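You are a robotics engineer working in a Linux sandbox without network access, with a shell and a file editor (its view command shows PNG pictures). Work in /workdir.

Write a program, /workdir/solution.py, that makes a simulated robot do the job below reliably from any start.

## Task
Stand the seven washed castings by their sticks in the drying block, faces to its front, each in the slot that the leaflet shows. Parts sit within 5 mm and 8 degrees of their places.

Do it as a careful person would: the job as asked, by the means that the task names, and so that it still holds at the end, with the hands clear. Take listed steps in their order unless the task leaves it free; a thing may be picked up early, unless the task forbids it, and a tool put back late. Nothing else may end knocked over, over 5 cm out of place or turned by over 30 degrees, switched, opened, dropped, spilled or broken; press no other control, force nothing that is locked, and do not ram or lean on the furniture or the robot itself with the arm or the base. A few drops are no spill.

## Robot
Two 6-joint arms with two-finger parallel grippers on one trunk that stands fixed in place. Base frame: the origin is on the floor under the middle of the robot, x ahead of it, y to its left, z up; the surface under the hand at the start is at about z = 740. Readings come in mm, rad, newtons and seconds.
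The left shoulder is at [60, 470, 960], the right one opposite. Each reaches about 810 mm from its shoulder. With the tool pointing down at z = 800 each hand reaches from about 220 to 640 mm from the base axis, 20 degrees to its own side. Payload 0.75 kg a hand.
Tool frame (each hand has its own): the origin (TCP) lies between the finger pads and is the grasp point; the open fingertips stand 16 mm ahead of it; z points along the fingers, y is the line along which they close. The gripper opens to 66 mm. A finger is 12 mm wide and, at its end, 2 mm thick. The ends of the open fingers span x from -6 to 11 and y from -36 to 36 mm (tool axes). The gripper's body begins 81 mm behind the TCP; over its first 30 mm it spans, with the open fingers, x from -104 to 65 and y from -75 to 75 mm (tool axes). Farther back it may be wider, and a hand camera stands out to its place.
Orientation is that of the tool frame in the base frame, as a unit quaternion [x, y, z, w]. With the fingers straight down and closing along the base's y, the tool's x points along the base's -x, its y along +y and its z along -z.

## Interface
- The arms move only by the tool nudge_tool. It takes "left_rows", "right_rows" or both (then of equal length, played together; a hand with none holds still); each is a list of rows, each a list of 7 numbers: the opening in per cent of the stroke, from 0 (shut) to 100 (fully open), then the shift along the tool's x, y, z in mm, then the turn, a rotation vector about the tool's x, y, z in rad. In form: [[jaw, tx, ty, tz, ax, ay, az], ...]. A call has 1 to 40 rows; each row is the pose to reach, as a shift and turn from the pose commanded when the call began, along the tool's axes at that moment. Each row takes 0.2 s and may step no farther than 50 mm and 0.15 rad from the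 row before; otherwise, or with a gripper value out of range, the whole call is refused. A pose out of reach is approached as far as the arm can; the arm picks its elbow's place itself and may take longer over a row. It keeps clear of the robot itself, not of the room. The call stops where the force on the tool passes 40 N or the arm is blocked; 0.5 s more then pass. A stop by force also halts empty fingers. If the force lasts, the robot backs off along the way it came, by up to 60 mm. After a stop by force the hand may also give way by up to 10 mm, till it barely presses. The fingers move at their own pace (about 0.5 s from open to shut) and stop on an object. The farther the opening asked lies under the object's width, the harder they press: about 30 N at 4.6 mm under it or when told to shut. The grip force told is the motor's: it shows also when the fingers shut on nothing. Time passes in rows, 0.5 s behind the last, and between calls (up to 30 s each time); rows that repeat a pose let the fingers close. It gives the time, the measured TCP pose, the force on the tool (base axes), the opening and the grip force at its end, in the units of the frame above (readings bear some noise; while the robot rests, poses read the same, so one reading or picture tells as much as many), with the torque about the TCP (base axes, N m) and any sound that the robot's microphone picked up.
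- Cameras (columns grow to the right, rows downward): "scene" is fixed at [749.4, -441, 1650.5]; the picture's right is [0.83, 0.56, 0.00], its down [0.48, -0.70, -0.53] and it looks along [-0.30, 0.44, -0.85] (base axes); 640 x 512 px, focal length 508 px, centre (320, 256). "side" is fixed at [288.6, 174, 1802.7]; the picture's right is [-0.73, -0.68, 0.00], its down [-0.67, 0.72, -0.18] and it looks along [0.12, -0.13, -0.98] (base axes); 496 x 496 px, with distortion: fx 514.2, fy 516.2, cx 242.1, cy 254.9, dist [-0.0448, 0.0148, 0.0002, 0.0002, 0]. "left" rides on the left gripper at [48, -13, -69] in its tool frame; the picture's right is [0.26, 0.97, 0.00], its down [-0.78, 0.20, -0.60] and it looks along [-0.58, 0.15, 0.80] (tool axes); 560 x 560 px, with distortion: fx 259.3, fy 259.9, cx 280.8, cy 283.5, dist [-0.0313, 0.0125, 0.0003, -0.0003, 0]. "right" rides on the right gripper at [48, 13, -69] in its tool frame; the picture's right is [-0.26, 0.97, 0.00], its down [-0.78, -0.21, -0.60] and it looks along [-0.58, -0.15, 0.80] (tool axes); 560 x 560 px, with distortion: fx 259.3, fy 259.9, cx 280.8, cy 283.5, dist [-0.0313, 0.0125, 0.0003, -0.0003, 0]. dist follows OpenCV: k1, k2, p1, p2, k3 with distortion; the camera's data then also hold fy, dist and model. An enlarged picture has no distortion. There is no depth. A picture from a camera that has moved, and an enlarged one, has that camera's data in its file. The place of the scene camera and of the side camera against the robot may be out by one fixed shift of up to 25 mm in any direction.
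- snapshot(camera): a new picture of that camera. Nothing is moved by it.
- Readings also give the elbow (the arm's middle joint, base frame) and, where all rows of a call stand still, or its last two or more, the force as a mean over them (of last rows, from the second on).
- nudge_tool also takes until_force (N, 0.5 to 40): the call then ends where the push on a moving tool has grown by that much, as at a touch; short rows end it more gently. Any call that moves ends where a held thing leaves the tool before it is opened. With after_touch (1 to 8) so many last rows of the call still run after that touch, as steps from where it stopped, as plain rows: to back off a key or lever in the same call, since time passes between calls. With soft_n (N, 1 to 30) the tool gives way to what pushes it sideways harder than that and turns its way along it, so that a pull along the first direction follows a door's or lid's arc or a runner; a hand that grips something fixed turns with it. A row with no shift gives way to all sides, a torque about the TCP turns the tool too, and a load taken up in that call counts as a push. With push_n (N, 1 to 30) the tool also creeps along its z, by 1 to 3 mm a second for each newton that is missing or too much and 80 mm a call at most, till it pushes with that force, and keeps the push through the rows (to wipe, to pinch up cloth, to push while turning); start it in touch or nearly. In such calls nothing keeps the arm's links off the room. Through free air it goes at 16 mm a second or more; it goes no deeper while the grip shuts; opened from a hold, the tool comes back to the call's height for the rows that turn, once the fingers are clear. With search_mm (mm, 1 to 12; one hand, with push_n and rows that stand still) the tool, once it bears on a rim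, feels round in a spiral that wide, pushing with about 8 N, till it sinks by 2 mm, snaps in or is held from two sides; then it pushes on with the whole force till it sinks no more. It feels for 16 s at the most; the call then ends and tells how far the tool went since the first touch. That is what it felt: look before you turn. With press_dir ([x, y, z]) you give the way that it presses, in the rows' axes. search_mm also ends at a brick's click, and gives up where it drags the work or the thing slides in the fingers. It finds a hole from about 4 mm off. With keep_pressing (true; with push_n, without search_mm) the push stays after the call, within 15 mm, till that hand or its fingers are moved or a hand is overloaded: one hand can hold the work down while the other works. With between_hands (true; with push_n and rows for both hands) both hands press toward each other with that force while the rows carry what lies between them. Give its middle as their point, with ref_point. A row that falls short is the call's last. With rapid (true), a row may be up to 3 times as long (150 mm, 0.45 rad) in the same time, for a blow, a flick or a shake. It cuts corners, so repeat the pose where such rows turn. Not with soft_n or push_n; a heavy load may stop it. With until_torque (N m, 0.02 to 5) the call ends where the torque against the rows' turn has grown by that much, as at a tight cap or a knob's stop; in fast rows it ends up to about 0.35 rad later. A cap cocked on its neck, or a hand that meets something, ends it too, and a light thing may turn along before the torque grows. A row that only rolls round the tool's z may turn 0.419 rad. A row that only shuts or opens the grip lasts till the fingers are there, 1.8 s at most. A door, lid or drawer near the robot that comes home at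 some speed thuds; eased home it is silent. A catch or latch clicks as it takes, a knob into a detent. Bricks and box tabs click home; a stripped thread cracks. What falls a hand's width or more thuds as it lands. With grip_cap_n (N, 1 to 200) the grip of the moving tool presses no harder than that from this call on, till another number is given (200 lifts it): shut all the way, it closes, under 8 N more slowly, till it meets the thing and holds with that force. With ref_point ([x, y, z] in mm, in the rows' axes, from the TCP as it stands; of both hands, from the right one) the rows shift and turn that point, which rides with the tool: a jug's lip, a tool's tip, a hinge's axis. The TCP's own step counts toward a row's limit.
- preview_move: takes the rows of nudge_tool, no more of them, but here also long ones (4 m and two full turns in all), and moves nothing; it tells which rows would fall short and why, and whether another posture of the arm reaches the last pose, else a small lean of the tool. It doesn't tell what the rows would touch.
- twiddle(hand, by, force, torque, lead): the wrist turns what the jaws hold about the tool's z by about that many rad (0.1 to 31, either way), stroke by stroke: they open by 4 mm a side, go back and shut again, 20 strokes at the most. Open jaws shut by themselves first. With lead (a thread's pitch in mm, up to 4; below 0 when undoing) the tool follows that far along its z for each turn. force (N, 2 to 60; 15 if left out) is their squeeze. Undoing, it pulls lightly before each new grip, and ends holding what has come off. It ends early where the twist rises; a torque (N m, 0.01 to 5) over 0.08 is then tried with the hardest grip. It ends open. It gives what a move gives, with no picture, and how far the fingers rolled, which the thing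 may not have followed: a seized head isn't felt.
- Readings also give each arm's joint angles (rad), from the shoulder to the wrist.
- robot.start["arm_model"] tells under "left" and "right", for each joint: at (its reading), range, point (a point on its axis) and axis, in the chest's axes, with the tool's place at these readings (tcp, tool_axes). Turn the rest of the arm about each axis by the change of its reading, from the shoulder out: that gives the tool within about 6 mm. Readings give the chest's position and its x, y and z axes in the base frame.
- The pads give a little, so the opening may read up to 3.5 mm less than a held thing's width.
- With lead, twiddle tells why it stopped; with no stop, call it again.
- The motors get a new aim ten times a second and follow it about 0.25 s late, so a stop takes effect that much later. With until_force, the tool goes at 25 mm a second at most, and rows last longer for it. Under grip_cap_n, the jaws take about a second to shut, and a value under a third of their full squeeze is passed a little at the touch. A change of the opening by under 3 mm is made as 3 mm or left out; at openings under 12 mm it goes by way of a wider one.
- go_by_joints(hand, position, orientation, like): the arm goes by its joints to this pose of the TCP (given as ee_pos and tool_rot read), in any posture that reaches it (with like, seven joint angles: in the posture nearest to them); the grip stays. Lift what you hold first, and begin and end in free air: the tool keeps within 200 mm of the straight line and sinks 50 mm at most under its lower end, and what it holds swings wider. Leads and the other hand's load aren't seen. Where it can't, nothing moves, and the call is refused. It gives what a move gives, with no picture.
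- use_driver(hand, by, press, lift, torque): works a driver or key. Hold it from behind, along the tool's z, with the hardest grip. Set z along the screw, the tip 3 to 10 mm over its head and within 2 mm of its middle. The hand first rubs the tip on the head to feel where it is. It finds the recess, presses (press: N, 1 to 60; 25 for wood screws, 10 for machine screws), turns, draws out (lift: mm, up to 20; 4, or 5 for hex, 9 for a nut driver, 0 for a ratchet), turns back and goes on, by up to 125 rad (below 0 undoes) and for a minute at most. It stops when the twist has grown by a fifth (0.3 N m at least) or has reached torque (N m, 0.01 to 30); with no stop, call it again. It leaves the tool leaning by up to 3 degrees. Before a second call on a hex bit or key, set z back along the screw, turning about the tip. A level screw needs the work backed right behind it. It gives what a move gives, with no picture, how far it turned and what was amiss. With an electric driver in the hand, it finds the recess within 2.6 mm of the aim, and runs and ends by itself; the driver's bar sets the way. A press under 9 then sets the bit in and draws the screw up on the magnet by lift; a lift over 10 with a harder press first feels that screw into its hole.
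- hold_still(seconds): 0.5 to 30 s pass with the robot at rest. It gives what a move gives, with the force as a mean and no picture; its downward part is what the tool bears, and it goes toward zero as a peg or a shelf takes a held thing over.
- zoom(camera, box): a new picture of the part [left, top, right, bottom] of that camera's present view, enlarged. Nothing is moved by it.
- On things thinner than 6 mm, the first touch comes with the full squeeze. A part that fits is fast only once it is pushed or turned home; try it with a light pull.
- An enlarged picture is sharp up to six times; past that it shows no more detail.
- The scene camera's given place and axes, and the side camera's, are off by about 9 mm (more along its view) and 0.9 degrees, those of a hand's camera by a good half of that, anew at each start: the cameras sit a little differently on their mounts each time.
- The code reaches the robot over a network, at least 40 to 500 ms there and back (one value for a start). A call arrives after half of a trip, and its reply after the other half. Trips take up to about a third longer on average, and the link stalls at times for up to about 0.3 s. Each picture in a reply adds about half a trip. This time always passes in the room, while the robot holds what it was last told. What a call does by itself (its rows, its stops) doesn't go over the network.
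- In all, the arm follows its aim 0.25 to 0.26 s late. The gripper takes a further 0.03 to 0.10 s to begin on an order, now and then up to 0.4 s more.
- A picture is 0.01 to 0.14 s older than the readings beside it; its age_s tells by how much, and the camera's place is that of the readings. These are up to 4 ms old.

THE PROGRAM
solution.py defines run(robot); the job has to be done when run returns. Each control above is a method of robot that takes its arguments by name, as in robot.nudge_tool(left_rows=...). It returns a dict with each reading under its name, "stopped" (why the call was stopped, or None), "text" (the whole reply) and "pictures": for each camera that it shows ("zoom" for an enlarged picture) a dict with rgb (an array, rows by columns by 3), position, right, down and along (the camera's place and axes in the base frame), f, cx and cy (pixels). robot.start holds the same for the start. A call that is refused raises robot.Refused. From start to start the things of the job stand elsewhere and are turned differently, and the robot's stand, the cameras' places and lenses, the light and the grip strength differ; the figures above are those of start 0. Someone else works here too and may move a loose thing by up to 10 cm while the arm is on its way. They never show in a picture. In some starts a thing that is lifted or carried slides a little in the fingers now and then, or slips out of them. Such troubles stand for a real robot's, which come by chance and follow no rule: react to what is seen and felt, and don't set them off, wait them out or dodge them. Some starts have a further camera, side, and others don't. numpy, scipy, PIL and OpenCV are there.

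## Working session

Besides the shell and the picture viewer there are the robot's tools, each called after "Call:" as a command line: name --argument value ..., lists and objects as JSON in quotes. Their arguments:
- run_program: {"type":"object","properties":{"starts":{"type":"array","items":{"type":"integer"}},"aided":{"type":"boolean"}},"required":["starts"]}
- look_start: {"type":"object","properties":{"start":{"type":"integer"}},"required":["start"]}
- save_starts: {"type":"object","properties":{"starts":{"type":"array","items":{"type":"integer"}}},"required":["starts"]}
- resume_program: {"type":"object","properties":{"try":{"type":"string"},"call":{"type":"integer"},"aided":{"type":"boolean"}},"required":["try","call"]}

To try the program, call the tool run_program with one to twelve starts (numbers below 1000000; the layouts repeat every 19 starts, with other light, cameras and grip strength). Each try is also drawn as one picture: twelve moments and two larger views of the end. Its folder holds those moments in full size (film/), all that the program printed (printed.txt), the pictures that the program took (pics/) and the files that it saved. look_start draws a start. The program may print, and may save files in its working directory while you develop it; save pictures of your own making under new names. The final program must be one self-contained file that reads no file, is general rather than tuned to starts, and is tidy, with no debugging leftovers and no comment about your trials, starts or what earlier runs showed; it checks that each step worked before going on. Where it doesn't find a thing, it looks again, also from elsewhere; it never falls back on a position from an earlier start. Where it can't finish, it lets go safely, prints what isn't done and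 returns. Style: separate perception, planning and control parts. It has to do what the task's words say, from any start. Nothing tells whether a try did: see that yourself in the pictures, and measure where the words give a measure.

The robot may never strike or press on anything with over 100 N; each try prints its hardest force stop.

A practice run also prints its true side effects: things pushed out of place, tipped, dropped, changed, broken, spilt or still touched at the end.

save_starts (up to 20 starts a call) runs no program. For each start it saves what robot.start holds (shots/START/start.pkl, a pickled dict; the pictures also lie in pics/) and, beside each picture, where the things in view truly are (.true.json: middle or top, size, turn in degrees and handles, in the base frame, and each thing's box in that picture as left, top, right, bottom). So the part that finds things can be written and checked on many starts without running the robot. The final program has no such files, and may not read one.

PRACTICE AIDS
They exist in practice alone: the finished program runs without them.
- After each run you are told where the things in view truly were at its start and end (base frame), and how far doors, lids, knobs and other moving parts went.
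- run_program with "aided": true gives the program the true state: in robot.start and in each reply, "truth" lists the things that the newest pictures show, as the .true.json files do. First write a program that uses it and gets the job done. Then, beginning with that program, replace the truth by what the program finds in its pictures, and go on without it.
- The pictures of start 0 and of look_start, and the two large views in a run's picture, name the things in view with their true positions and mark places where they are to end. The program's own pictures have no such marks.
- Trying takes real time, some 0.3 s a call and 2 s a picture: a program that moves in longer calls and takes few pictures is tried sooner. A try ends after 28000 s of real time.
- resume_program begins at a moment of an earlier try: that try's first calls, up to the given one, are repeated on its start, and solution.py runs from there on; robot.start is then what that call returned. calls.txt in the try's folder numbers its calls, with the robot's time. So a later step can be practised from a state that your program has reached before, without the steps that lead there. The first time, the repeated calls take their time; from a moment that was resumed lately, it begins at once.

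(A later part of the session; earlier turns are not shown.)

```bash
cd /workdir && cat src/36_find.py src/38_held.py
```

```text
# ---- finding the castings and the block --------------------------------------------------------------

MAP_STEP = 2.0


def top_map(views, colours, z, centre, half):
    """A map of the plane at height z: +1 where the views show a colour, -1 where they don't, 0 where none looks."""
    corner = np.asarray(centre) - half
    cells = np.moveaxis(np.mgrid[:int(2 * half[0] / MAP_STEP), :int(2 * half[1] / MAP_STEP)], 0, -1)
    points = at_height(corner + MAP_STEP * cells, z)
    total, weights = np.zeros(points.shape[:2] + (len(colours),)), np.full(points.shape[:2], 1e-3)
    for view in views:
        weight = view.sees(points) * unit(view.pose[:3, 3] - points)[..., 2] ** 4
        maps = np.stack([likeness(view, colour) for colour in colours], axis=-1)
        total += weight[..., None] * (2 * view.sample(maps, view.project(points)) - 1)
        weights += weight
    return np.float32(total / weights[..., None]), corner


def stencil(patches, channels, yaw):
    """A pattern that rewards each patch's colour within it and punishes that colour just around it."""
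    turned = [np.asarray(outline) @ turn((0, 0, yaw))[:2, :2].T / MAP_STEP for _, outline, _ in patches]
    corner = np.floor(np.vstack(turned).min(axis=0)) - 5
    size = np.int32(np.vstack(turned).max(axis=0) - corner + 6)
    pattern = np.zeros((*size, channels), np.float32)
    for (channel, _, weight), outline in zip(patches, turned):
        fine = cv2.fillPoly(np.zeros(4 * size, np.float32), [np.int32(4 * (outline - corner)[:, ::-1] + 2)], 1)
        inside = cv2.resize(fine, tuple(size[::-1]), interpolation=cv2.INTER_AREA)
        around = cv2.dilate(inside, np.ones((7, 7))) - cv2.dilate(inside, np.ones((2, 2)))
        pattern[..., channel] += weight / 2 * (inside / inside.sum() - around / around.sum())
    return pattern, corner


def best_match(views, patches, z, centre, half, yaws):
    """The level pose at which patches of (colour, outline, weight) match the views best, and how well (up to 1)."""
    colours = sorted({colour for colour, _, _ in patches})
    patches = [(colours.index(colour), outline, weight) for colour, outline, weight in patches]
    extent = np.linalg.norm(np.vstack([outline for _, outline, _ in patches]), axis=1).max() + 16
    ground, origin = top_map(views, colours, z, centre, np.asarray(half) + extent)
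    best = (-1.0, None)
    for yaw in yaws:
        pattern, corner = stencil(patches, len(colours), yaw)
        scores = cv2.matchTemplate(ground, pattern, cv2.TM_CCORR)
        places = origin + MAP_STEP * (np.moveaxis(np.indices(scores.shape), 0, -1) - corner)
        scores[(np.abs(places - centre) > half).any(axis=-1)] = -1
        cell = np.unravel_index(np.argmax(scores), scores.shape)
        if scores[cell] > best[0]:
            best = (scores[cell], flat(*places[cell], yaw))
    return best


def ground_height(points):
    """The height of the table, the board or a rail under these points."""
    heights = np.where((np.abs(points[:, :2]) < BOARD_HALF).all(axis=1), BOARD_Z, TABLE_Z)
    for outline in rail_outlines():
        heights[((points[:, :2] > outline[0]) & (points[:, :2] < outline[2])).all(axis=1)] = RAIL_Z
    return heights


def resting(casting, pose, shift=0.0):
    """The pose of a casting that lies face up here, tilted as it would come to rest that much farther along its stick."""
    level = flat(*pose[:2, 3], yaw_of(pose))
    under = np.vstack([at_height(along_line(casting.outline, 3.0)[0], STICK_HALF_THICK),
                       at_height(along_line(stick_outline(STICK_LENGTH), 3.0)[0], -STICK_HALF_THICK)])
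    moments = cv2.moments(np.float32(casting.outline))
    balance = 0.88 * moments["m10"] / moments["m00"] + 0.12 * STICK_LENGTH / 2
    height, pitch, roll = linprog([1, balance, 0], -np.c_[np.ones(len(under)), under[:, :2]],
                                  under[:, 2] - ground_height(apply(level, under + (shift, 0, 0))), bounds=(None, None)).x
    return level @ frame((0, 0, height), turn((np.arctan(roll), -np.arctan(pitch), 0)))


def tilt_of(pose):
    return np.arccos(np.clip(pose[2, 2], -1, 1))


def silhouette(outline, bottom, top, step, margin, eye, closed=True):
    """Edge points of a plate's outline as seen from eye: on its top, or at its bottom where its side shows."""
    points, ways = edges_of(outline, top, step, margin, closed)
    points[np.cross(ways, eye - points)[:, 2] < 0, 2] = bottom
    return points, ways


def stick_silhouette(length, eye):
    """Edge points of a stick, closer together at its tip."""
    return joined(silhouette(outline, -STICK_HALF_THICK, STICK_HALF_THICK, step, 0.0, eye, closed=False)
                  for outline, step in ((stick_outline(length), 2.0), (stick_outline(length)[4:-4], 0.45)))


def fit_lying(view, casting, pose, reaches):
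    """Fit a lying casting's outline and its stick's to a view.  Gives its pose and the shares of both that fit."""
    def model(points, ways):
        return lambda change: (apply(moved_about(pose, 50, change), points), ways @ pose[:3, :3].T, view.pose)

    eye = apply(inverse(pose), view.pose[:3, 3])
    groups = [(view, tint(view, casting.colour), 0.3, model(*silhouette(casting.outline, STICK_HALF_THICK, FACE_Z, 3.0, 0.8, eye))),
              (view, view.tone * np.float32([0.15, 1, 1]), 0.07, model(*stick_silhouette(STICK_CLEAN - 4, eye)))]
    freedom = 0.03 if tilt_of(pose) < 0.2 * DEG and abs(pose[2, 3] - RAIL_Z) < 2 else 1.5
    doubt = spread_of((4, 4, freedom), np.array([freedom, freedom, 4]) * DEG)
    change, _, shares = fit_edges(groups, doubt, reaches, noise=(0.6, 0.15))
    return moved_about(pose, 50, change), np.array(shares)


def fit_casting(view, casting, pose):
    """Refine the pose of a lying casting, trying each way in which it may rest there.  None if it isn't there."""
    for reaches in ((7.0, 3.5, 2.0), (3.0, 1.5, 0.8, 0.6)):
        starts = []
        for shift in (0, -5, 5):
            start = resting(casting, pose, shift)
            if all(abs(tilt_of(start) - tilt_of(other)) > 2 * DEG for other in starts):
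                starts.append(start)
        fits = [fit_lying(view, casting, start, reaches) for start in starts]
        pose, shares = max(fits, key=lambda fit: fit[1] @ (0.3, 1) - 0.15 * (tilt_of(fit[0]) > 3 * DEG))
    trace("fit casting", pose[:3, 3].round(1), (turn_vector(pose[:3, :3]) / DEG).round(1), [np.round(f[1], 2) for f in fits])
    return pose if shares[1] > 0.45 else None


def match_casting(views, casting, centre, half, yaws):
    """How well a casting, face up with its stick's tip within half of centre, matches the views at best, and where."""
    patches = [(casting.colour, casting.outline, 0.55), ("stick", stick_outline(STICK_CLEAN), 0.35),
               ("wash", rectangle((casting.stick_top - 9, 0), np.array([8, STICK_HALF_WIDTH])), 0.1)]
    score, pose = best_match(views, patches, RAIL_Z + 3, centre, half, yaws)
    trace("match", casting.name, round(score, 2), pose[:2, 3], round(yaw_of(pose) / DEG))
    return score, resting(casting, pose, -3)


def without_things(view, things):
    """A view in which things, each given by points of its hull, count as unseen."""
    view = view.at(view.pose)
    view.clear = view.clear.copy()
    for points in things:
        cv2.fillConvexPoly(view.clear, cv2.convexHull(np.int32(view.project(points))), 0)
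    return view


def find_castings(views, castings):
    """The poses of those of these castings that the views show lying, the surest taken first."""
    found = {}
    for yaws, least in ((np.arange(-24, 25, 4), 0.58), (np.arange(0, 360, 5), 0.42)):
        matches = {}
        while len(found) < len(castings):
            for casting in set(castings) - set(found) - set(matches):
                matches[casting] = match_casting(views, casting, (0, 0), BOARD_HALF + (110, 80), yaws * DEG)
            casting = max(matches, key=lambda casting: matches[casting][0])
            score, pose = matches.pop(casting)
            if score < least:
                break
            found[casting] = pose
            views = [without_things(view, [apply(pose, at_height(casting.outline, FACE_Z)),
                                           apply(pose, at_height(stick_outline(casting.stick_top), 0.0))]) for view in views]
            matches = {other: match for other, match in matches.items() if np.linalg.norm(match[1][:2, 3] - pose[:2, 3]) > 60}
    return found


def joined(edges):
    return tuple(np.vstack(column) for column in zip(*edges))


def dot_of(casting):
    return np.add(casting.slot, (0, DOT_OFFSET))


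def block_groups(view, block, poses):
    """The groups for fit_edges that show the block; poses(change) gives the block's pose and the camera's."""
    eye, top = apply(inverse(block), view.pose[:3, 3]), BLOCK_Z + MARK_THICKNESS
    frames = joined(silhouette(rectangle(casting.slot, SLOT_FRAME_HALF), BLOCK_Z, top, 1.2, 0.8, eye) for casting in CASTINGS)
    dots = joined(edges_of(circle(dot_of(casting), DOT_RADIUS / np.cos(np.pi / 28), count=29), top, 9.0, closed=False)
                  for casting in CASTINGS)
    rim = edges_of(rectangle((0, 0), BLOCK_HALF), BLOCK_Z, 5.0, 3.0)

    def model(points, ways):
        shown = view.sees(apply(block, points))

        def edges(change):
            pose, camera = poses(change)
            return apply(pose, points[shown]), ways[shown] @ pose[:3, :3].T, camera
        return edges if shown.sum() > 8 else None

    groups = [(view, -view.rgb[..., 0], 10, model(*frames)), (view, view.rgb, 15, model(*dots)), (view, view.rgb, 15, model(*rim))]
    return [group for group in groups if group[3] is not None]


def search_block_marks(view, block, reach):
    """The shift of the camera, within reach (x, y, z), at which the slots' frames and dots best cover their colours."""
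    marks = []
    for casting in CASTINGS:
        ring = [along_line(rectangle(casting.slot, SLOT_FRAME_HALF + out), 12.0)[0] for out in (-1.3, 2.5)]
        marks += [("frame", *ring), (casting.colour + " dot", *(circle(dot_of(casting), r, count=7)[1:] for r in (4.5, 10.0)))]
    maps = {colour: likeness(view, colour) * view.clear for colour in {"block", *(mark[0] for mark in marks)}}

    def scores(shifts):
        def cover(colour, points):
            return view.sample(maps[colour], view.project(apply(block, at_height(points, BLOCK_Z)) - shifts[:, None])).mean(axis=1)
        return sum(cover(colour, inside) * cover("block", around) for colour, inside, around in marks)

    best = np.zeros(3)
    for half, step in ((np.asarray(reach), np.array([3.0, 2.5, 1.5])), (np.full(3, 3.0), np.full(3, 0.6))):
        shifts = best + np.array(list(itertools.product(*(np.arange(-h, h + s, s) for h, s in zip(half, step)))))
        found = scores(shifts)
        best = shifts[np.argmax(found)]
    trace("block marks", best, found.max())
    return best if found.max() > 0.9 else None


def locate_at_block(view, block, doubt):
    """The camera's pose from the marks on the block, and its covariance.  doubt is that of the view's own pose."""
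    start = view.pose
    if np.sqrt(np.diag(doubt)[:3].max()) > 1.5:
        shift = search_block_marks(view, block, np.clip(5 * np.sqrt(np.diag(doubt)[:3]), 6, 22))
        if shift is None:
            return None
        start = nudged(start, np.r_[shift, 0, 0, 0])
    groups = block_groups(view.at(start), block, lambda change: (block, nudged(start, change)))
    if len(groups) < 2:
        return None
    change, spread, shares = fit_edges(groups, 4 * doubt + spread_of(1.0, 0.3 * DEG), (3.0, 2.0, 1.2, 0.7, 0.5), noise=0.12)
    trace("block shares", np.round(shares, 2))
    return (nudged(start, change), 9 * spread) if np.mean(shares[:2]) > 0.35 else None


def match_block(views, centre, half, yaws):
    """The block's rough pose, or None."""
    patches = [("block", rectangle((0, 0), BLOCK_HALF), 0.6)]
    patches += [("block", rectangle(casting.slot, SLOT_FRAME_HALF), -0.03) for casting in CASTINGS]
    patches += [("brick", circle(dot_of(casting), DOT_RADIUS), 0.06)
                for casting in CASTINGS if casting.colour == "brick"]
    score, pose = best_match(views, patches, BLOCK_Z, centre, half, yaws)
    trace("match block", score)
    return pose if score > 0.08 else None


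def find_block(views, centre, half, yaws):
    """The block's pose from views whose own poses are known, or None."""
    pose = match_block(views, centre, half, yaws)
    if pose is None:
        return None
    groups = [group for view in views for group in block_groups(view, pose, lambda c, view=view: (nudged(pose, c), view.pose))]
    if not groups:
        return None
    change, _, shares = fit_edges(groups, spread_of((5, 5, 0.05), np.array([1e-3, 1e-3, 2]) * DEG), (5.0, 2.5, 1.5), noise=0.5)
    trace("block shares", np.round(shares, 2))
    return nudged(pose, change) if np.median(shares) > 0.5 else None


# ---- the casting in the hand and in its slot -----------------------------------------------------------

# How far a stick's pose is in doubt as the pads close on it, and afterwards, when it can only swing about them.
CLOSING_DOUBT = spread_of((2.0, 1.0, 0.02), np.array([0.1, 0.02, 2.0]) * DEG)
SWING_DOUBT = spread_of((0.03, 0.3, 0.03), np.array([0.3, 3.0, 1.0]) * DEG)
SLIGHT_SWING = 2 * DEG
# At this lean (see lean_of) a held stick points at the camera, and hardly shows.
END_ON = -60 * DEG


def gripped_at(held):
    """How far from its tip the pads hold a stick; held is the casting's pose in the tool frame."""
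    return apply(inverse(held), PAD)[0]


def between_pads(held):
    """A stick's pose in the tool frame once the closing pads have centred it and turned it square."""
    along = gripped_at(held)
    point = apply(held, (along, 0, 0)) * (1, 0, 1)
    return frame(point, pointing((0, 0, 0), lean_of(held))[:3, :3].T) @ frame((-along, 0, 0))


def moved_about(pose, along, change):
    """A casting's pose after a change, in its own axes, about a point that far along its stick."""
    return pose @ frame((along, 0, 0)) @ nudged(np.eye(4), change) @ frame((-along, 0, 0))


def fit_held(view, held, doubt, reaches=(2.5, 1.2, 0.6, 0.3)):
    """Refine a casting's pose in the tool frame from a view, in that frame, of its stick.  None if it isn't there.

    Light and blur make the stick look a little wider or narrower, so its width is left free.
    """
    along = gripped_at(held)
    points, ways = stick_silhouette(along - 4, apply(inverse(held), view.pose[:3, 3]))
    outward, shafts = np.cross(ways, (0, 0, 1)), points[:, 0] > 2 * STICK_HALF_WIDTH

    def model(chosen):
        def edges(change):
            pose = moved_about(held, along, change[:6])
            return apply(pose, (points + change[6] * outward)[chosen]), ways[chosen] @ pose[:3, :3].T, view.pose
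        return edges

    groups = [(view, view.rgb, 8, model(chosen)) for chosen in (shafts, ~shafts)]
    change, _, shares = fit_edges(groups, block_diag(doubt, 0.15 ** 2), reaches, noise=0.08)
    trace("held", (change * [1, 1, 1, 57.3, 57.3, 57.3, 1]).round(2), np.round(shares, 2))
    return moved_about(held, along, change[:6]) if shares[0] > 0.5 and shares[1] > 0.35 else None


def still_held(view, held):
    """A casting's pose in the tool frame if its stick lies as it was gripped, but for a slight swing; else None."""
    found = fit_held(view, held, SWING_DOUBT)
    return found if found is not None and abs(lean_of(found) - lean_of(held)) < SLIGHT_SWING else None


def swung(held, angle):
    return moved_about(held, gripped_at(held), np.r_[0, 0, 0, 0, angle, 0])


def held_alike(held, other):
    """Whether two holds are so alike that a casting is laid down the same way from both."""
    return abs(lean_of(held) - lean_of(other)) < 15 * DEG and abs(gripped_at(held) - gripped_at(other)) < 8


def search_held(view, casting, held):
    """The rough pose of a casting that may have slid along its stick or swung about the pads."""
    along, stick = gripped_at(held), likeness(view, "held stick")
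    slopes = [ndimage.gaussian_filter(view.tone * np.float32([0.4, 1, 1]), (1, 1, 0), order=order)
              for order in ((0, 1, 0), (1, 0, 0))]
    points, ways = joined([edges_of(stick_outline(STICK_CLEAN), 0.0, 1.5, closed=False),
                           edges_of(casting.outline, STICK_HALF_THICK, 3.0)])
    on_stick = points[:, 2] == 0
    spacing = np.where(on_stick, np.where(points[:, 0] < STICK_HALF_WIDTH, 1.0, 1.5), 3.0)
    slides = np.arange(18, 76, 1.5) - along
    points = points - slides[:, None, None] * (1, 0, 0)

    def support(pose):
        pixels = view.project(apply(pose, points))
        steps = view.project(apply(pose, points + ways)) - pixels
        across = view.sample(slopes[0], pixels) * steps[..., 1:] - view.sample(slopes[1], pixels) * steps[..., :1]
        lengths = np.linalg.norm(steps, axis=-1)
        inside = view.sample(stick, view.project(apply(pose, points + 2 * np.cross((0, 0, 1), ways))))
        edge = np.minimum(np.linalg.norm(across, axis=-1) / 0.04, lengths) * np.where(on_stick, 0.3 + 0.7 * inside, 0.65)
        return ((edge - 0.4 * lengths) * spacing * (view.sample(view.clear, pixels) > 0.99)).sum(axis=1)

    poses = [swung(held, lean_of(held) - lean) for lean in np.arange(-150, 76, 3.0) * DEG]
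    scores = np.array([support(pose) for pose in poses])
    swing, slide = np.unravel_index(np.argmax(scores), scores.shape)
    trace("search held", round(slides[slide], 1), round(lean_of(poses[swing]) / DEG), round(scores.max()))
    if scores.max() < 25:
        return swung(held, lean_of(held) - END_ON)
    return poses[swing] @ frame((-slides[slide], 0, 0))


def goes_into_slot(view, block, casting, pose, high):
    """Whether a view shows a stick's sides at this pose, up to that far from its tip, and the slot's frame whole before it."""
    points, ways = stick_silhouette(high, apply(inverse(pose), view.pose[:3, 3]))
    points, ways = points[points[:, 0] > SLOT_DEPTH + 2], ways[points[:, 0] > SLOT_DEPTH + 2]

    def edges(change):
        moved = moved_about(pose, high, change)
        return apply(moved, points), ways @ moved[:3, :3].T, view.pose

    doubt = spread_of((0.01, 1.0, 1.0), np.array([0.5, 2.5, 2.0]) * DEG)
    change, _, (share,) = fit_edges([(view, view.rgb, 8, edges)], doubt, (2.0, 1.0, 0.5, 0.3), noise=0.06)
    front, along = edges_of(np.add(casting.slot, [(-SLOT_FRAME_HALF[0], y) for y in (3, -3)]), BLOCK_Z, 0.5, closed=False)
    front = apply(block, front)
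    reach = 2.5 * view.focal[0] / np.linalg.norm(front[0] - view.pose[:3, 3])
    steps = edge_points(view, -np.log(view.rgb[..., 0] + 8), front, along @ block[:3, :3].T, reach, 1.5)[2]
    trace("shaft", (change * [1, 1, 1, 57.3, 57.3, 57.3]).round(2), np.round(share, 2), np.percentile(steps, 25).round(2))
    return share > 0.7 and np.percentile(steps, 25) > 0.25


def stands_in_slot(view, block, casting):
    """Whether a view shows the casting's outline where it belongs: upright, and down in its slot."""
    pose = standing(block, casting)
    points, ways = silhouette(casting.outline, STICK_HALF_THICK, FACE_Z, 2.5, 0.8, apply(inverse(pose), view.pose[:3, 3]))

    def edges(change):
        moved = moved_about(pose, SLOT_DEPTH, change)
        return apply(moved, points), ways @ moved[:3, :3].T, view.pose

    doubt = spread_of((4.0, 1.0, 1.0), np.array([2.0, 1.5, 2.0]) * DEG)
    change, _, (share,) = fit_edges([(view, view.rgb, 15, edges)], doubt, (6.0, 3.0, 1.5, 1.0), noise=0.4)
    trace("standing", (change * [1, 1, 1, 57.3, 57.3, 57.3]).round(2), np.round(share, 2))
    return share > 0.68 and abs(change[0]) < 5 and np.abs(change[3:]).max() < 8 * DEG


def find_standing(views, block):
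    """The castings that the views show standing in their slots."""
    def stands(casting):
        outline = apply(standing(block, casting), at_height(along_line(casting.outline, 5.0)[0], FACE_Z))
        best = sorted(views, key=lambda view: abs(view.pose[1, 3] - outline[:, 1].mean()) / 500 - view.sees(outline).mean())
        return any(stands_in_slot(view, block, casting) for view in best[:2])

    return frozenset(filter(stands, CASTINGS))


def find_scene(views, stood):
    """What the views show, or None without the block.  Castings that stood before still do, unless they are seen lying."""
    block = find_block(views, (0, 0), np.array([200, 300]), np.arange(-20, 21, 2) * DEG)
    if block is None:
        return None
    seen = find_standing(views, block)
    hulls = [apply(standing(block, casting), np.vstack(casting_points(casting))) for casting in seen | stood]
    lying = find_castings([without_things(view, hulls) for view in views], [casting for casting in CASTINGS if casting not in seen])
    return functools.reduce(Scene.with_standing, (seen | stood) - set(lying), Scene(block, lying))
```

```bash
cd /workdir && cat src/40_chain.py src/45_room.py src/50_plan.py
```

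```text
# ======================================================================================================
# Planning
# ======================================================================================================

GRIP_OPENING = 24.0
TIP_CLEARANCE = 2.5
SHALLOWEST_GRIP = 13.5
STANDING_GRIP = (41.0, 63.0)
SPARE_REACH = 8.0
HOVER = 110.0
SLOT_LOOKS = ((28.0, 55.0), (40.0, 95.0))
REST_REACH = 104.0
RELAY_COST = 4.0


class Chain:
    """An arm's six joints, in the robot's base frame.  With all of them at zero the arm points straight up."""
    USED = [0, 1, 3, 4, 5, 6]

    def __init__(self, model, chest):
        self.limits = np.array(model["range"], float)[self.USED]
        self.points = np.array(model["point"], float)[self.USED] + chest
        self.axes = unit(np.array(model["axis"], float)[self.USED])
        u, _, vt = np.linalg.svd(np.transpose(model["tool_axes"]))
        self.tool = frame(np.add(model["tcp"], chest), u @ vt)
        self.tool, self.points, self.axes = self.forward(-np.array(model["at"])[self.USED])
        self.upper, self.fore = self.points[2] - self.points[1], self.points[4] - self.points[2]
        self.hand = np.linalg.norm(self.tool[:3, 3] - self.points[4])
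        self.reach = np.linalg.norm(self.upper) + np.linalg.norm(self.fore)

    def forward(self, joints):
        """The tool's pose, and a point and the direction of each joint's axis."""
        pose, points, axes = np.eye(4), [], []
        for point, axis, angle in zip(self.points, self.axes, joints):
            points.append(apply(pose, point))
            axes.append(pose[:3, :3] @ axis)
            rotation = turn(axis * angle)
            pose = pose @ frame(point - rotation @ point, rotation)
        return pose @ self.tool, np.array(points), np.array(axes)

    def pose(self, joints):
        return self.forward(joints)[0]

    def jacobian(self, joints):
        pose, points, axes = self.forward(joints)
        return pose, np.vstack([np.cross(axes, pose[:3, 3] - points).T, axes.T])

    def loads(self, joints):
        """The moment of the arm's own weight about each joint, in kg m."""
        pose, points, axes = self.forward(joints)
        middles = (points[1:3].mean(axis=0), points[2:5:2].mean(axis=0), apply(pose, (0, 0, -130)))
        moments = [mass * (np.cross(middle - points, (0, 0, -1)) * axes).sum(axis=1) * (np.arange(6) < carriers)
                   for middle, mass, carriers in zip(middles, (0.8, 0.9, 1.0), (2, 3, 6))]
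        return sum(moments) / 1000

    def polish(self, target, joints):
        for _ in range(8):
            pose, jacobian = self.jacobian(joints)
            step = np.linalg.lstsq(jacobian, difference(target, pose), rcond=1e-6)[0]
            joints = joints + step * min(1.0, 0.3 / max(np.abs(step).max(), 1e-9))
            if np.abs(step).max() < 1e-4:
                break
        return joints

    def spare_reach(self, target):
        """How much farther from the shoulder the wrist could be."""
        return self.reach - np.linalg.norm(target[:3, 3] - self.hand * target[:3, 2] - self.points[1])

    def solve(self, target):
        """The joints, with the elbow up and the wrist bent forward, that put the tool at target; or None."""
        wrist = target[:3, 3] - self.hand * target[:3, 2] - self.points[1]
        upper, fore, span = (np.linalg.norm(v) for v in (self.upper, self.fore, wrist))
        if not 150 < span < upper + fore - 2:
            return None
        heading, pitch = np.arctan2(wrist[1], wrist[0]), np.arctan2(np.hypot(*wrist[:2]), wrist[2])
        shoulder = pitch - np.arccos((upper ** 2 + span ** 2 - fore ** 2) / (2 * upper * span)) - np.arctan2(*self.upper[::2])
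        forearm = pitch + np.arccos((fore ** 2 + span ** 2 - upper ** 2) / (2 * fore * span))
        rest = (turn((0, 0, heading)) @ turn((0, forearm, 0))).T @ target[:3, :3]
        joints = np.array([heading, shoulder, forearm - shoulder, np.arctan2(rest[1, 2], rest[0, 2]),
                           np.arccos(np.clip(rest[2, 2], -1, 1)), np.arctan2(rest[2, 1], -rest[2, 0])])
        joints = self.polish(target, joints * self.axes[:, 1:].sum(axis=1).round())
        within = (joints > self.limits[:, 0] + 0.03) & (joints < self.limits[:, 1] - 0.03)
        return joints if within.all() and joints[4] > 0.15 else None


def paced(chain, path, pace):
    """A path of joints cut into rows of at most pace mm and a matching turn, with a soft start and end."""
    path = np.array(path)
    poses = [chain.pose(joints) for joints in path]
    lengths = [max(np.linalg.norm(b[:3, 3] - a[:3, 3]), 330 * np.linalg.norm(difference(b, a)[3:]), 330 * np.abs(q - p).max(), 1e-6)
               for a, b, p, q in zip(poses, poses[1:], path, path[1:])]
    marks = np.r_[0, np.cumsum(lengths)]
    count = int(np.ceil(marks[-1] / pace)) + (2 if marks[-1] > pace else 0)
    speeds = np.minimum(np.minimum(np.arange(count), np.arange(count)[::-1]) + 1, 3)
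    stops = marks[-1] * np.cumsum(speeds) / speeds.sum()
    return list(np.column_stack([np.interp(stops, marks, column) for column in path.T]))


def pointing(position, lean=0.0, yaw=0.0):
    """A tool pose with the fingers down and closing along y; with a lean they point back, towards the robot."""
    return frame(position, turn((0, 0, yaw)) @ turn((0, lean, 0)) @ np.diag([-1.0, 1.0, -1.0]))


def standing(block, casting, height=-SLOT_DEPTH, before=0.0):
    """A casting's pose with the face to the block's front and the stick's tip that high over, and before, its slot."""
    return block @ frame((casting.slot[0] - before, casting.slot[1], BLOCK_Z + height), turn((0, -np.pi / 2, 0)))


def lean_of(held):
    """The tool's lean at which a casting that is held like this lies level."""
    return np.arctan2(-held[2, 0], -held[0, 0])


def grip_pose(pose, along, lean, pad=PAD):
    """The tool's pose that pinches a lying stick's edges that far from its tip, with the fingertips off the board."""
    tool = pose @ pointing((along, 0, 0), lean) @ frame(-pad)
    tips = np.vstack([on_finger(FINGER_OUTLINE, GRIP_OPENING, side) for side in (1, -1)])
    too_low = max(0.0, BOARD_Z + TIP_CLEARANCE - apply(tool, tips)[:, 2].min())
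    return tool @ frame((0, 0, too_low / tool[2, 2]))


def backed(tool, height, slope=0.55):
    """The tool's pose on its way up from a stick: it draws back towards the stick's tip as it rises."""
    back = unit(np.cross((0, 0, 1), tool[:3, 1]))
    return nudged(tool, np.r_[slope * max(0.0, height - 18) * back + (0, 0, height), 0, 0, 0])


def line_between(*poses):
    """Poses, close together, on the straight lines through these."""
    line = []
    for start, end in zip(poses, poses[1:]):
        change = difference(end, start)
        count = int(max(np.linalg.norm(change[:3]) / 20, np.linalg.norm(change[3:]) / 0.12)) + 1
        line += [nudged(start, change * (k + 1) / count) for k in range(count)]
    return line


class Piece:
    """A convex part of the hand or its load, and the room that it needs."""

    def __init__(self, corners, room):
        hull = ConvexHull(corners)
        self.corners, self.room = hull.points[hull.vertices], room
        self.planes = np.unique(hull.equations.round(4), axis=0)

    def gap(self, points):
        return (points @ self.planes[:, :3].T + self.planes[:, 3]).max(axis=1).min(initial=np.inf) - self.room


@functools.lru_cache(None)
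def hand_pieces(opening):
    def corners(sections):
        return np.array([(x, y, z) for z, *spans in sections for x in spans[:2] for y in spans[2:]], float)
    return ([Piece(on_finger(corners(sections), opening, side), room) for room, sections in FINGER_PIECES for side in (1, -1)]
            + [Piece(corners(sections), room) for room, sections in HAND_PIECES])


@functools.lru_cache(None)
def casting_points(casting):
    """Points on a casting's outline, at its back and its face, and then on its stick."""
    outline = along_line(casting.outline, 5.0)[0]
    return (np.vstack([at_height(outline, z) for z in (STICK_HALF_THICK, FACE_Z)]),
            at_height(along_line(rectangle((STICK_LENGTH / 2, 0), np.array([STICK_LENGTH / 2, STICK_HALF_WIDTH])), 4.0)[0], 0.0))


def load_piece(casting, *holds):
    """The space that a casting takes up in the tool frame if it is held in any of these ways."""
    return Piece(np.vstack([apply(held, np.vstack(casting_points(casting))) for held in holds]), 0.0)


@functools.lru_cache(None)
def fixed_points():
    """Points on the rails, and on the block in its own frame."""
    rails = np.vstack([at_height(along_line(outline, 4.0)[0], RAIL_Z) for outline in rail_outlines()])
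    rings = [(0, 0), (0, 13), (0, 26), (13, 0), (26, 0), (39, 0)]
    return rails, np.vstack([at_height(along_line(rectangle((0, 0), BLOCK_HALF - inset), 7.0)[0], BLOCK_Z - depth)
                             for inset, depth in rings])


@dataclass
class Scene:
    """Where the block and the castings are, as far as known, and which of the castings stand in their slots."""
    block: np.ndarray
    poses: dict
    done: frozenset = frozenset()

    def with_pose(self, casting, pose):
        return Scene(self.block, {**self.poses, casting: pose}, self.done - {casting})

    def with_standing(self, casting):
        return Scene(self.block, {**self.poses, casting: standing(self.block, casting)}, self.done | {casting})

    def without(self, casting):
        return Scene(self.block, {c: pose for c, pose in self.poses.items() if c != casting}, self.done - {casting})

    def obstacles(self):
        rails, block = fixed_points()
        return np.vstack([rails, apply(self.block, block),
                          *(apply(pose, np.vstack(casting_points(casting))) for casting, pose in self.poses.items())])


def spare_room(arm, tool, pieces, obstacles):
    """How much more room than they need the pieces have, with the tool at this pose."""
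    near = apply(inverse(tool), obstacles[np.abs(obstacles[:, 1] - tool[1, 3]) < 170])
    corners = apply(tool, np.vstack([piece.corners for piece in pieces]))
    rooms = np.concatenate([np.full(len(piece.corners), piece.room) for piece in pieces])
    in_base = apply(inverse(arm.base()), corners)
    over_stand = np.maximum(in_base[:, 0] - STAND_X, in_base[:, 2] - STAND_Z)
    return min((np.minimum(corners[:, 2] - BOARD_Z, over_stand) - rooms).min(), *(piece.gap(near) for piece in pieces))


def passable(arm, tools, pieces, obstacles):
    """Whether the arm reaches all these poses with room for its hand."""
    return (all(arm.spare_reach(tool) > SPARE_REACH for tool in tools)
            and all(spare_room(arm, tool, pieces, obstacles) > 0 for tool in tools)
            and all(arm.solve(tool) is not None for tool in tools))


def route(arm, goal, pieces, obstacles):
    """A way to the goal, straight or over the things in between; None if there is none."""
    start = arm.pose()
    wanted = min(15.0, *(spare_room(arm, tool, pieces, obstacles) - 3 for tool in (start, goal)))
    for height, back in itertools.product((0, 40, 90, 150), (0, 50)):
        detour = np.r_[-back, 0, height, 0, 0, 0]
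        line = line_between(start, nudged(start, detour), nudged(goal, detour), goal)
        if all(spare_room(arm, tool, pieces, obstacles) > wanted and arm.solve(tool) is not None for tool in line):
            return line
    return None


# ---- choosing the next move --------------------------------------------------------------------------

@dataclass
class Move:
    """An arm takes a casting by its stick and puts it in its slot or, given a rest, down on the rails."""
    arm: "Arm"
    casting: Casting
    along: float
    lean: float
    cost: float
    rest: np.ndarray = None

    def tool(self, pose):
        return grip_pose(pose, self.along, self.lean)


def grips(arms, casting, pose, alongs, leans):
    """The grips within reach, the best first: near the first along and lean, deep between the pads, not at full stretch."""
    moves = []
    for along, lean in itertools.product(alongs, np.array(leans) * DEG):
        tool = grip_pose(pose, along, lean)
        depth = apply(inverse(tool) @ pose, (along, 0, 0))[2]
        cost = ((along - alongs[0]) / (alongs[1] - alongs[0])) ** 2 + ((lean - leans[0] * DEG) / (leans[1] - leans[0]) / DEG) ** 2 / 2 + (depth - PAD[2]) / 2
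        for arm in arms:
            spare = arm.spare_reach(tool)
            if spare > SPARE_REACH and depth < SHALLOWEST_GRIP:
                moves.append(Move(arm, casting, along, lean, cost + max(0.0, 25 - spare) / 15))
    return sorted(moves, key=lambda move: move.cost)


def can_come_down(scene, arm, casting, tool, pose):
    """Whether the hand can come down to this pose, at the stick of a casting that lies at pose, and go up again."""
    obstacles = np.vstack([scene.obstacles, apply(pose, casting_points(casting)[0])])
    return passable(arm, [backed(tool, height) for height in (0, 18, 45, 75, HOVER)], hand_pieces(GRIP_OPENING), obstacles)


def way_up(scene, arm, tool):
    """Where a lift from this pose ends: as straight above it as there is room for, so that the load stays over the rails."""
    for slope in (0.0, 0.15, 0.3):
        if passable(arm, [backed(tool, height, slope) for height in (45, 75, HOVER)], hand_pieces(GRIP_OPENING), scene.obstacles):
            return backed(tool, HOVER, slope)
    return backed(tool, HOVER)


def can_stand(scene, arm, casting, held):
    """Whether the arm can stand a casting that it holds like this in its slot."""
    tools = [standing(scene.block, casting, *stage) @ inverse(held) for stage in ((-SLOT_DEPTH, 0), (10, 0), SLOT_LOOKS[0])]
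    return (STANDING_GRIP[0] < gripped_at(held) < STANDING_GRIP[1] and -np.sin(38 * DEG) < held[2, 0] < 0
            and passable(arm, tools, hand_pieces(GRIP_OPENING), scene.obstacles))


def direct_move(scene, arms, casting, pose, alongs=(50, 45, 55, 60), leans=(25, 21, 17, 13, 29)):
    """The best move that takes a casting from this pose straight to its slot, or None."""
    return next((move for move in grips(arms, casting, pose, alongs, leans)
                 if can_stand(scene, move.arm, casting, inverse(move.tool(pose)) @ pose)
                 and can_come_down(scene, move.arm, casting, move.tool(pose), pose)), None)


def still_fits(scene, move, planned):
    """Whether a move that was planned for a casting at one pose can be made where the casting lies now."""
    pose, others = scene.poses[move.casting], scene.without(move.casting)
    change, tool = difference(pose, planned), move.tool(pose)
    if np.linalg.norm(change[:3]) < 4 and np.linalg.norm(change[3:]) < 3 * DEG:
        return True
    return (apply(inverse(tool) @ pose, (move.along, 0, 0))[2] < SHALLOWEST_GRIP
            and can_come_down(others, move.arm, move.casting, tool, pose))


def free_rests(scene, casting, near_y, yaws=(0, 12, -12, 22, -22)):
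    """The poses at which a casting can lie on the rails, each with a cost: small if straight and clear of other things."""
    others = at_height(scene.obstacles[len(fixed_points()[0]):, :2], RAIL_Z + FACE_Z / 2)
    body, rests = load_piece(casting, np.eye(4)), []
    for (near, far, right, left), yaw in itertools.product(RAILS, np.array(yaws) * DEG):
        for y in np.arange(right + 10, left - 9, 10.0):
            pose = flat(far, y, yaw, RAIL_Z + STICK_HALF_THICK) @ frame((-REST_REACH, 0, 0))
            inside = min(y - right, left - y, pose[1, 3] - right, left - pose[1, 3], 25.0)
            if inside > 8:
                gap = min(25.0, body.gap(apply(inverse(pose), others[np.abs(others[:, 1] - y) < 110]) * (1, 1, 0)))
                if gap > 7:
                    rests.append((abs(yaw) / (15 * DEG) + (25 - gap) / 10 + (25 - inside) / 20 + abs(y - near_y) / 800, pose))
    return rests


def useful_rests(scene, arms, casting, rests):
    """Those rests from which a casting can go straight to its slot, the best first, with their costs raised by that move's."""
    level = flat(0, 0, 0, RAIL_Z + STICK_HALF_THICK)
    options = []
    for arm, (along, lean) in itertools.product(arms, ((50, 25), (50, 21), (50, 17), (45, 17), (45, 13))):
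        tool = inverse(level) @ grip_pose(level, along, lean * DEG)
        if can_stand(scene, arm, casting, inverse(tool)):
            spares = [arm.spare_reach(pose @ tool) for _, pose in rests]
            options += [(cost + (25 - lean) ** 2 / 32 + max(0.0, 30 - spare) / 15, arm, pose, pose @ tool)
                        for (cost, pose), spare in zip(rests, spares) if spare > SPARE_REACH + 5]
    for cost, arm, pose, tool in sorted(options, key=lambda option: option[0]):
        if can_come_down(scene, arm, casting, tool, pose):
            yield cost, pose


def carrying_move(scene, arms, casting, pose, rests):
    """The move that takes a casting from this pose to the first of these (cost, rest) that it can reach, or None."""
    moves = grips(arms, casting, pose, (50, 34, 58, 42, 26), (10, 25, 0, -10, -20, -30))
    checked = functools.lru_cache(None)(lambda k: can_come_down(scene, moves[k].arm, casting, moves[k].tool(pose), pose))
    for cost, rest in itertools.islice(rests, 40):
        for k, move in enumerate(moves):
            if checked(k) and can_come_down(scene, move.arm, casting, move.tool(rest), rest):
                return replace(move, cost=RELAY_COST + move.cost / 2 + cost, rest=rest)
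    return None


def way_down(scene, arms, arm, casting, held, rest=None):
    """Where, and with which pose of the tool, an arm can lay down a casting that it holds like this; or None."""
    rests = sorted(free_rests(scene, casting, arm.pose()[1, 3], yaws=(0,)), key=lambda rated: rated[0])
    choices = itertools.chain([] if rest is None else [(0, rest)], useful_rests(scene, arms, casting, rests), rests)
    along, level = gripped_at(held), np.clip(lean_of(held), -40 * DEG, 30 * DEG)
    for (_, pose), tilt in itertools.product(choices, (0, -10, 10, -20)):
        tool = grip_pose(pose, along, level + tilt * DEG, apply(held, (along, 0, 0)))
        if can_come_down(scene, arm, casting, tool, pose):
            return pose, tool
    return None


def best_move(scene, arms, casting):
    """The move that brings a casting to its slot, or that leaves it ready for that; None if there is none."""
    pose, others = scene.poses[casting], scene.without(casting)
    moves = [direct_move(others, arms, casting, pose)]
    if moves[0] is None or moves[0].cost > RELAY_COST + 1:
        moves.append(carrying_move(others, arms, casting, pose, useful_rests(others, arms, casting, free_rests(others, casting, pose[1, 3]))))
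    return min(filter(None, moves), key=lambda move: move.cost, default=None)


def room_making_move(scene, arms, due):
    """A move along the rails after which some casting can be brought to its slot, or None."""
    for casting in due:
        others = scene.without(casting)
        for rest in free_rests(others, casting, 0.0, yaws=(0,))[::2]:
            move = carrying_move(others, arms, casting, scene.poses[casting], [rest])
            if move and any(best_move(scene.with_pose(casting, move.rest), arms, other) for other in due):
                return move
    return None


def next_move(scene, arms, due):
    """The first move of the cheapest order in which these castings can be stood up; None if there is none."""
    due = [casting for casting in due if casting in scene.poses]

    @functools.lru_cache(None)
    def cheapest(left):
        after = functools.reduce(Scene.with_standing, set(due) - left, scene)
        best = (100.0 * len(left), None)
        for move in sorted(filter(None, (best_move(after, arms, casting) for casting in due if casting in left)),
                           key=lambda move: move.cost):
            if move.cost < best[0] - 1 and move.cost + cheapest(left - {move.casting})[0] < best[0] - 1:
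                best = (move.cost + cheapest(left - {move.casting})[0], move)
        return best

    return cheapest(frozenset(due))[1] or room_making_move(scene, arms, due)
```

```bash
cd /workdir && cat src/60_arm.py; cat dev.py; cat build.py
```

```text
# ======================================================================================================
# Control
# ======================================================================================================

# How far each joint comes to rest from its aim after turning forward (first row) and back: unloaded, and per kg m.
SLACK = np.array([[-2.2, -5.3, -2.0, -1.4, -3.0, -2.8], [3.4, 11.3, 17.0, 1.7, 3.4, 3.6]]) / 1000
SAG = np.array([[0, 10.4, 0, 153, 150, 0], [0, 38.6, 0, 153, 150, 0]]) / 1000
RUN_UP = np.array([7, 14, 12, 14, 14, 14]) / 1000
SHAKE = np.array([4.5, 0, 12, 7, 9, 7]) / 1000
SHOULDER = np.array([0, 1.0, 0, 0, 0, 0])
PICTURE_SIZE = 560


class Trouble(Exception):
    """A step that didn't work."""


class Arm:
    """One arm with its hand and camera.

    Its readings are some degrees off, so it keeps an estimate of the base's place in the world and of each joint's
    offset, which every look at the mat or the block improves.  Its joints stick, so each aim is set off by the slack
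    that the joint is known to have.
    """

    def __init__(self, robot, side):
        self.robot, self.side = robot, side
        self.sign = 1 if side == "left" else -1
        self.chain = Chain(robot.start["arm_model"][side], robot.start["chest position"])
        self.joints = np.array(robot.start[f"{side}_joint angles"])[Chain.USED]
        self.read(robot.start)
        self.aim, self.trim = self.joints, np.zeros((2, 6))
        self.jaws, self.load = FULL_OPENING, None
        self.lens = View(robot.start["pictures"][side], np.eye(4))
        self.told_mount = inverse(self.chain.pose(self.joints)) @ picture_pose(robot.start["pictures"][side])
        self.mount = self.told_mount
        self.cast = None
        self.state = np.r_[-420.0, np.zeros(9)]
        self.doubt = np.diag(np.r_[60, 60, 3, np.array([3, 1.5, 2, 2, 3, 2, 2]) * DEG] ** 2)

    # ---- where the arm is ----

    def read(self, reply):
        told = frame(reply[f"{self.side}_ee_pos"], Rotation.from_quat(reply[f"{self.side}_tool_rot"]).as_matrix())
        self.joints = self.chain.polish(told, np.array(reply[f"{self.side}_joint angles"])[Chain.USED])
        self.opening, self.force = reply[f"{self.side}_opening"], np.array(reply[f"{self.side}_contact_force"])

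    def base(self, state=None):
        x, y, z, yaw = (self.state if state is None else state)[:4]
        return flat(x, y, yaw, z)

    def pose_at(self, joints, state=None):
        state = self.state if state is None else state
        return self.base(state) @ self.chain.pose(joints + state[4:])

    def pose(self):
        return self.pose_at(self.joints)

    def own_side(self, x, y, z, lean):
        """A pose in the base frame, with y counted to this arm's side and the lean in degrees."""
        return pointing((x, self.sign * y, z), lean * DEG)

    def solve(self, pose):
        """The joint readings at which the tool is at this pose, or None."""
        joints = self.chain.solve(inverse(self.base()) @ pose)
        return None if joints is None else joints - self.state[4:]

    def spare_reach(self, pose):
        return self.chain.spare_reach(inverse(self.base()) @ pose)

    def camera_slopes(self, state):
        camera = self.pose_at(self.joints, state) @ self.mount
        return camera, derivative(lambda s: difference(self.pose_at(self.joints, s) @ self.mount, camera), state,
                                  np.r_[np.full(3, 0.1), np.full(7, 1e-4)])

    def camera_doubt(self):
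        slopes = self.camera_slopes(self.state)[1]
        return slopes @ self.doubt @ slopes.T

    def learn(self, seen, noise):
        """Take in a measured pose of the camera, unless it is beyond belief."""
        state = self.state
        for _ in range(3):
            camera, slopes = self.camera_slopes(state)
            surprise = difference(seen, camera) + slopes @ (state - self.state)
            firmness = np.linalg.inv(slopes @ self.doubt @ slopes.T + noise)
            gain = self.doubt @ slopes.T @ firmness
            state = self.state + gain @ surprise
        trace("learn", self.side, (surprise * [1, 1, 1, 57.3, 57.3, 57.3]).round(2), round(surprise @ firmness @ surprise), (np.sqrt(np.diag(noise)) * [1, 1, 1, 57.3, 57.3, 57.3]).round(2))
        trace("fix", self.side, self.joints, seen, noise, self.mount)
        if surprise @ firmness @ surprise > 30:
            return False
        self.state, self.doubt = state, self.doubt - gain @ slopes @ self.doubt
        return True

    # ---- looking ----

    def box_around(self, points, margin=12):
        """The square part of the camera's picture that shows these points of the world."""
        pixels = np.clip(self.lens.at(self.pose() @ self.mount).project(points), 0, PICTURE_SIZE)
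        size = np.clip(np.ptp(pixels, axis=0).max() + 2 * margin, 94, PICTURE_SIZE)
        corner = np.clip((pixels.min(axis=0) + pixels.max(axis=0) - size) / 2, 0, PICTURE_SIZE - size)
        return [int(value) for value in (*corner, *(corner + size))]

    def picture(self, box=None):
        if box is None:
            picture = self.robot.snapshot(camera=self.side)["pictures"][self.side]
        else:
            picture = self.robot.zoom(camera=self.side, box=box)["pictures"]["zoom"]
        self.joints = self.chain.polish(picture_pose(picture) @ inverse(self.told_mount), self.joints)
        trace("picture", self, picture)
        return picture

    def look(self, box=None):
        view = View(self.picture(box), self.pose() @ self.mount)
        hide_fingers(view, self.mount, self.opening)
        set_tones(view, mat_colour(view) if self.cast is None else self.cast)
        return view

    def placed(self, view):
        """A view taken where the arm stands, at the camera's pose as it is now estimated."""
        return view.at(self.pose() @ self.mount)

    def fix_on_mat(self, view):
        """Learn where the arm is from a view of the mat."""
        found = locate_on_board(view, self.camera_doubt())
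        return found is not None and self.learn(found[0], found[1] + spread_of(0.1, 0.03 * DEG))

    # ---- moving ----

    def call(self, control, **arguments):
        try:
            reply = control(**arguments)
        except self.robot.Refused as refusal:
            raise Trouble(f"the {self.side} arm refused to move: {refusal}") from refusal
        self.read(reply)
        return reply

    def play(self, aims):
        """Command these joint aims, one a row, and complain if the robot stops."""
        poses = [self.chain.pose(aim) for aim in (self.aim, *aims)]
        steps = [np.linalg.norm(difference(b, a).reshape(2, 3), axis=1) / (45, 0.135) for a, b in zip(poses, poses[1:])]
        aims = np.vstack([np.linspace(a, b, int(step.max()) + 2)[1:] for a, b, step in zip((self.aim, *aims), aims, steps)])
        for batch in np.split(aims, range(40, len(aims), 40)):
            before, start = self.joints, inverse(self.chain.pose(self.aim))
            rows = [[100 * self.jaws / FULL_OPENING, *step[:3, 3].tolist(), *turn_vector(step[:3, :3]).tolist()]
                    for step in (start @ self.chain.pose(aim) for aim in batch)]
            reply = self.call(self.robot.nudge_tool, **{f"{self.side}_rows": rows})
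            self.aim = self.joints if reply["stopped"] else batch[-1]
            self.doubt[4:, 4:] += np.diag((0.7 * DEG) ** 2 * np.abs(self.joints - before) + (0.02 * DEG) ** 2)
            trace("play", self, reply)
            if reply["stopped"]:
                raise Trouble(f"the {self.side} arm was stopped: {reply['stopped']}")

    def aim_for(self, joints, ways):
        """The aim at which the joints come to rest here, after turning forward (1) or back (-1); 0 is in between."""
        forward, back = SLACK + SAG * self.chain.loads(joints) + self.trim
        return joints - (forward + back) / 2 - ways * (forward - back) / 2

    def follow(self, path, pace, touching=False):
        """Go along a path of joint readings, at most pace mm a row.  In free air, learn from how the joints miss its end."""
        path = np.array([self.joints, *paced(self.chain, [self.joints, *path], pace)])
        rows = np.arange(len(path))
        turns = path[np.minimum(rows + 2, rows[-1])] - path[np.maximum(rows - 3, 0)]
        aims = [self.aim_for(joints, np.tanh(turning / 0.002)) for joints, turning in zip(path, turns)]
        self.play(aims + aims[-1:])
        trace("follow", self.side, path[-1], turns[-1], self.joints, self.aim, self.trim, touching)
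        if not touching:
            slid = np.array([turns[-1], -turns[-1]]) > 0.005
            self.trim = np.clip(self.trim + 0.7 * slid * (self.joints - path[-1]), -0.012, 0.012)

    def joints_for(self, pose):
        joints = self.solve(pose)
        if joints is None:
            raise Trouble(f"the {self.side} arm can't reach that far")
        return joints

    def travel(self, poses, pace=30.0, touching=False):
        """Go through these poses by the joints."""
        self.follow([self.joints_for(pose) for pose in poses], pace, touching)

    def slide(self, *poses, pace=10.0, touching=False):
        """Go straight through these poses."""
        self.travel(line_between(self.pose(), *poses), pace, touching)

    def home_in(self, goal, near_enough):
        """Come down to the goal with a run-up of every joint, again and again till near_enough() says so."""
        joints = self.joints_for(goal)
        turns = joints - self.joints_for(raised(goal, 8))
        for _ in range(8):
            self.follow([joints - np.sign(turns) * np.maximum(np.abs(turns), RUN_UP)], 8)
            self.follow([joints], 6)
            if near_enough():
                return True
        return False

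    def shoulder_way(self, point):
        """How a point of the tool moves for each rad that the shoulder alone bends forward."""
        return (apply(self.pose_at(self.joints + 0.001 * SHOULDER), point) - apply(self.pose(), point)) / 0.001

    def bow(self, point, drop):
        """Lower a point of the tool by the shoulder alone.  The other joints stay stuck, so its way is exactly known."""
        self.play([self.aim - SHOULDER * drop / self.shoulder_way(point)[2]] * 2)

    def bow_to(self, height, slack):
        """Bow until the tool is no more than slack over this height.  Gives whether it got there."""
        for _ in range(4):
            if self.pose()[2, 3] < height + slack:
                break
            self.bow(np.zeros(3), self.pose()[2, 3] - height)
        trace("bow to", round(self.pose()[2, 3] - height, 1))
        return self.pose()[2, 3] < height + slack

    def press(self, goal):
        """Press down towards a pose.  All joints but the shoulder shake, so that they give way to what guides the load."""
        aim = self.aim_for(self.joints_for(goal), SHOULDER)
        self.play([aim + side * SHAKE for side in (0, 1, 1, -1, -1, 1, 1, -1, -1, 0, 0)])

    def relax(self):
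        """Stop pressing on whatever the hand touches."""
        self.play([self.aim_for(self.joints, 0)] * 2)

    def holds_something(self):
        return self.jaws == 0 and self.opening > 0.5

    def set_jaws(self, opening, rows=1):
        self.jaws = opening
        self.play([self.aim] * rows)

    def let_go(self, opening):
        self.load = None
        self.set_jaws(opening, 2)

    def set_down(self, height, opening):
        """The last way to be rid of a load: go straight down until it touches, or the tool is at this height, and let go."""
        while self.pose()[2, 3] > height + 5:
            last = self.pose()[2, 3]
            self.slide(raised(self.pose(), max(height - last, -12)), pace=4, touching=True)
            if self.pose()[2, 3] > last - 3:
                break
        self.relax()
        self.let_go(opening)

    def regain_aim(self):
        """After a stop the robot's aim is only roughly known; a move by the joints makes it known again."""
        self.jump(self.chain.pose(self.joints))

    def jump(self, pose):
        """Go by the joints to a pose of the base frame, in free air."""
        joints = self.chain.solve(pose)
        if joints is None:
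            raise Trouble(f"the {self.side} arm can't reach that far")
        self.call(self.robot.go_by_joints, hand=self.side, position=pose[:3, 3].tolist(),
                  orientation=Rotation.from_matrix(pose[:3, :3]).as_quat().tolist(), like=np.insert(joints, 2, 0.0).tolist())
        self.aim = joints


# ---- development hooks ----
import pickle as _pickle, time as _time
np.set_printoptions(suppress=True, linewidth=220, precision=2)
_LOG, _TXT, _N = [], open("log.txt", "w"), [0]


def trace(*w):
    if w[0] == "picture":
        arm, p = w[1], w[2]; _N[0] += 1
        cv2.imwrite(f"p{_N[0]:03d}.png", p["rgb"][..., ::-1])
        _LOG.append(("picture", _N[0], arm.side, {k: v for k, v in p.items() if k != "rgb"}, arm.pose(), arm.mount, arm.opening, arm.cast, arm.joints, arm.camera_doubt()))
        print(f"  [p{_N[0]:03d} {arm.side} f={p['f']:.0f} tcp {arm.pose()[:3, 3].round(1)}]", file=_TXT)
    elif w[0] == "play":
        arm, r = w[1], w[2]; h = arm.side
        print(f"  t={r['t']} {h} tcp {arm.pose()[:3, 3].round(1)} o {arm.opening} F {r[h + '_contact_force']} e {(1e3 * (arm.joints - arm.aim)).round().astype(int)} {r['stopped'] or ''} {r.get('sound') or r.get('sounds') or ''}", file=_TXT)
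        _LOG.append(("play", h, {k: v for k, v in r.items() if k != "pictures"}, arm.aim, arm.joints))
    elif w[0] in ("fix", "follow", "keep"):
        _LOG.append(w)
        if w[0] == "follow": print("      miss", (1e3 * (w[4] - w[2])).round().astype(int), "turn", (1e3 * w[3]).round().astype(int), file=_TXT)
    else:
        print(*w, file=_TXT)
        if str(w[0]).startswith("EVENT"): print(_N[0], " ".join(map(str, w))[6:70])
    _TXT.flush()


_run = run


def run(robot):
    try:
        _run(robot)
        p = robot.snapshot(camera="scene")["pictures"]["scene"]; cv2.imwrite("end_scene.png", p["rgb"][..., ::-1])
    finally:
        _pickle.dump(_LOG, open("log.pkl", "wb"))
import glob,sys
src=''.join(open(f).read() for f in sorted(glob.glob('/workdir/src/*.py'))).rstrip('\n')+'\n'
open('/workdir/sol.py','w').write(src)
if len(sys.argv)>1:
    open('/workdir/solution.py','w').write(src+''.join('\n'+open(a).read() for a in sys.argv[1:] if a!='final'))
```

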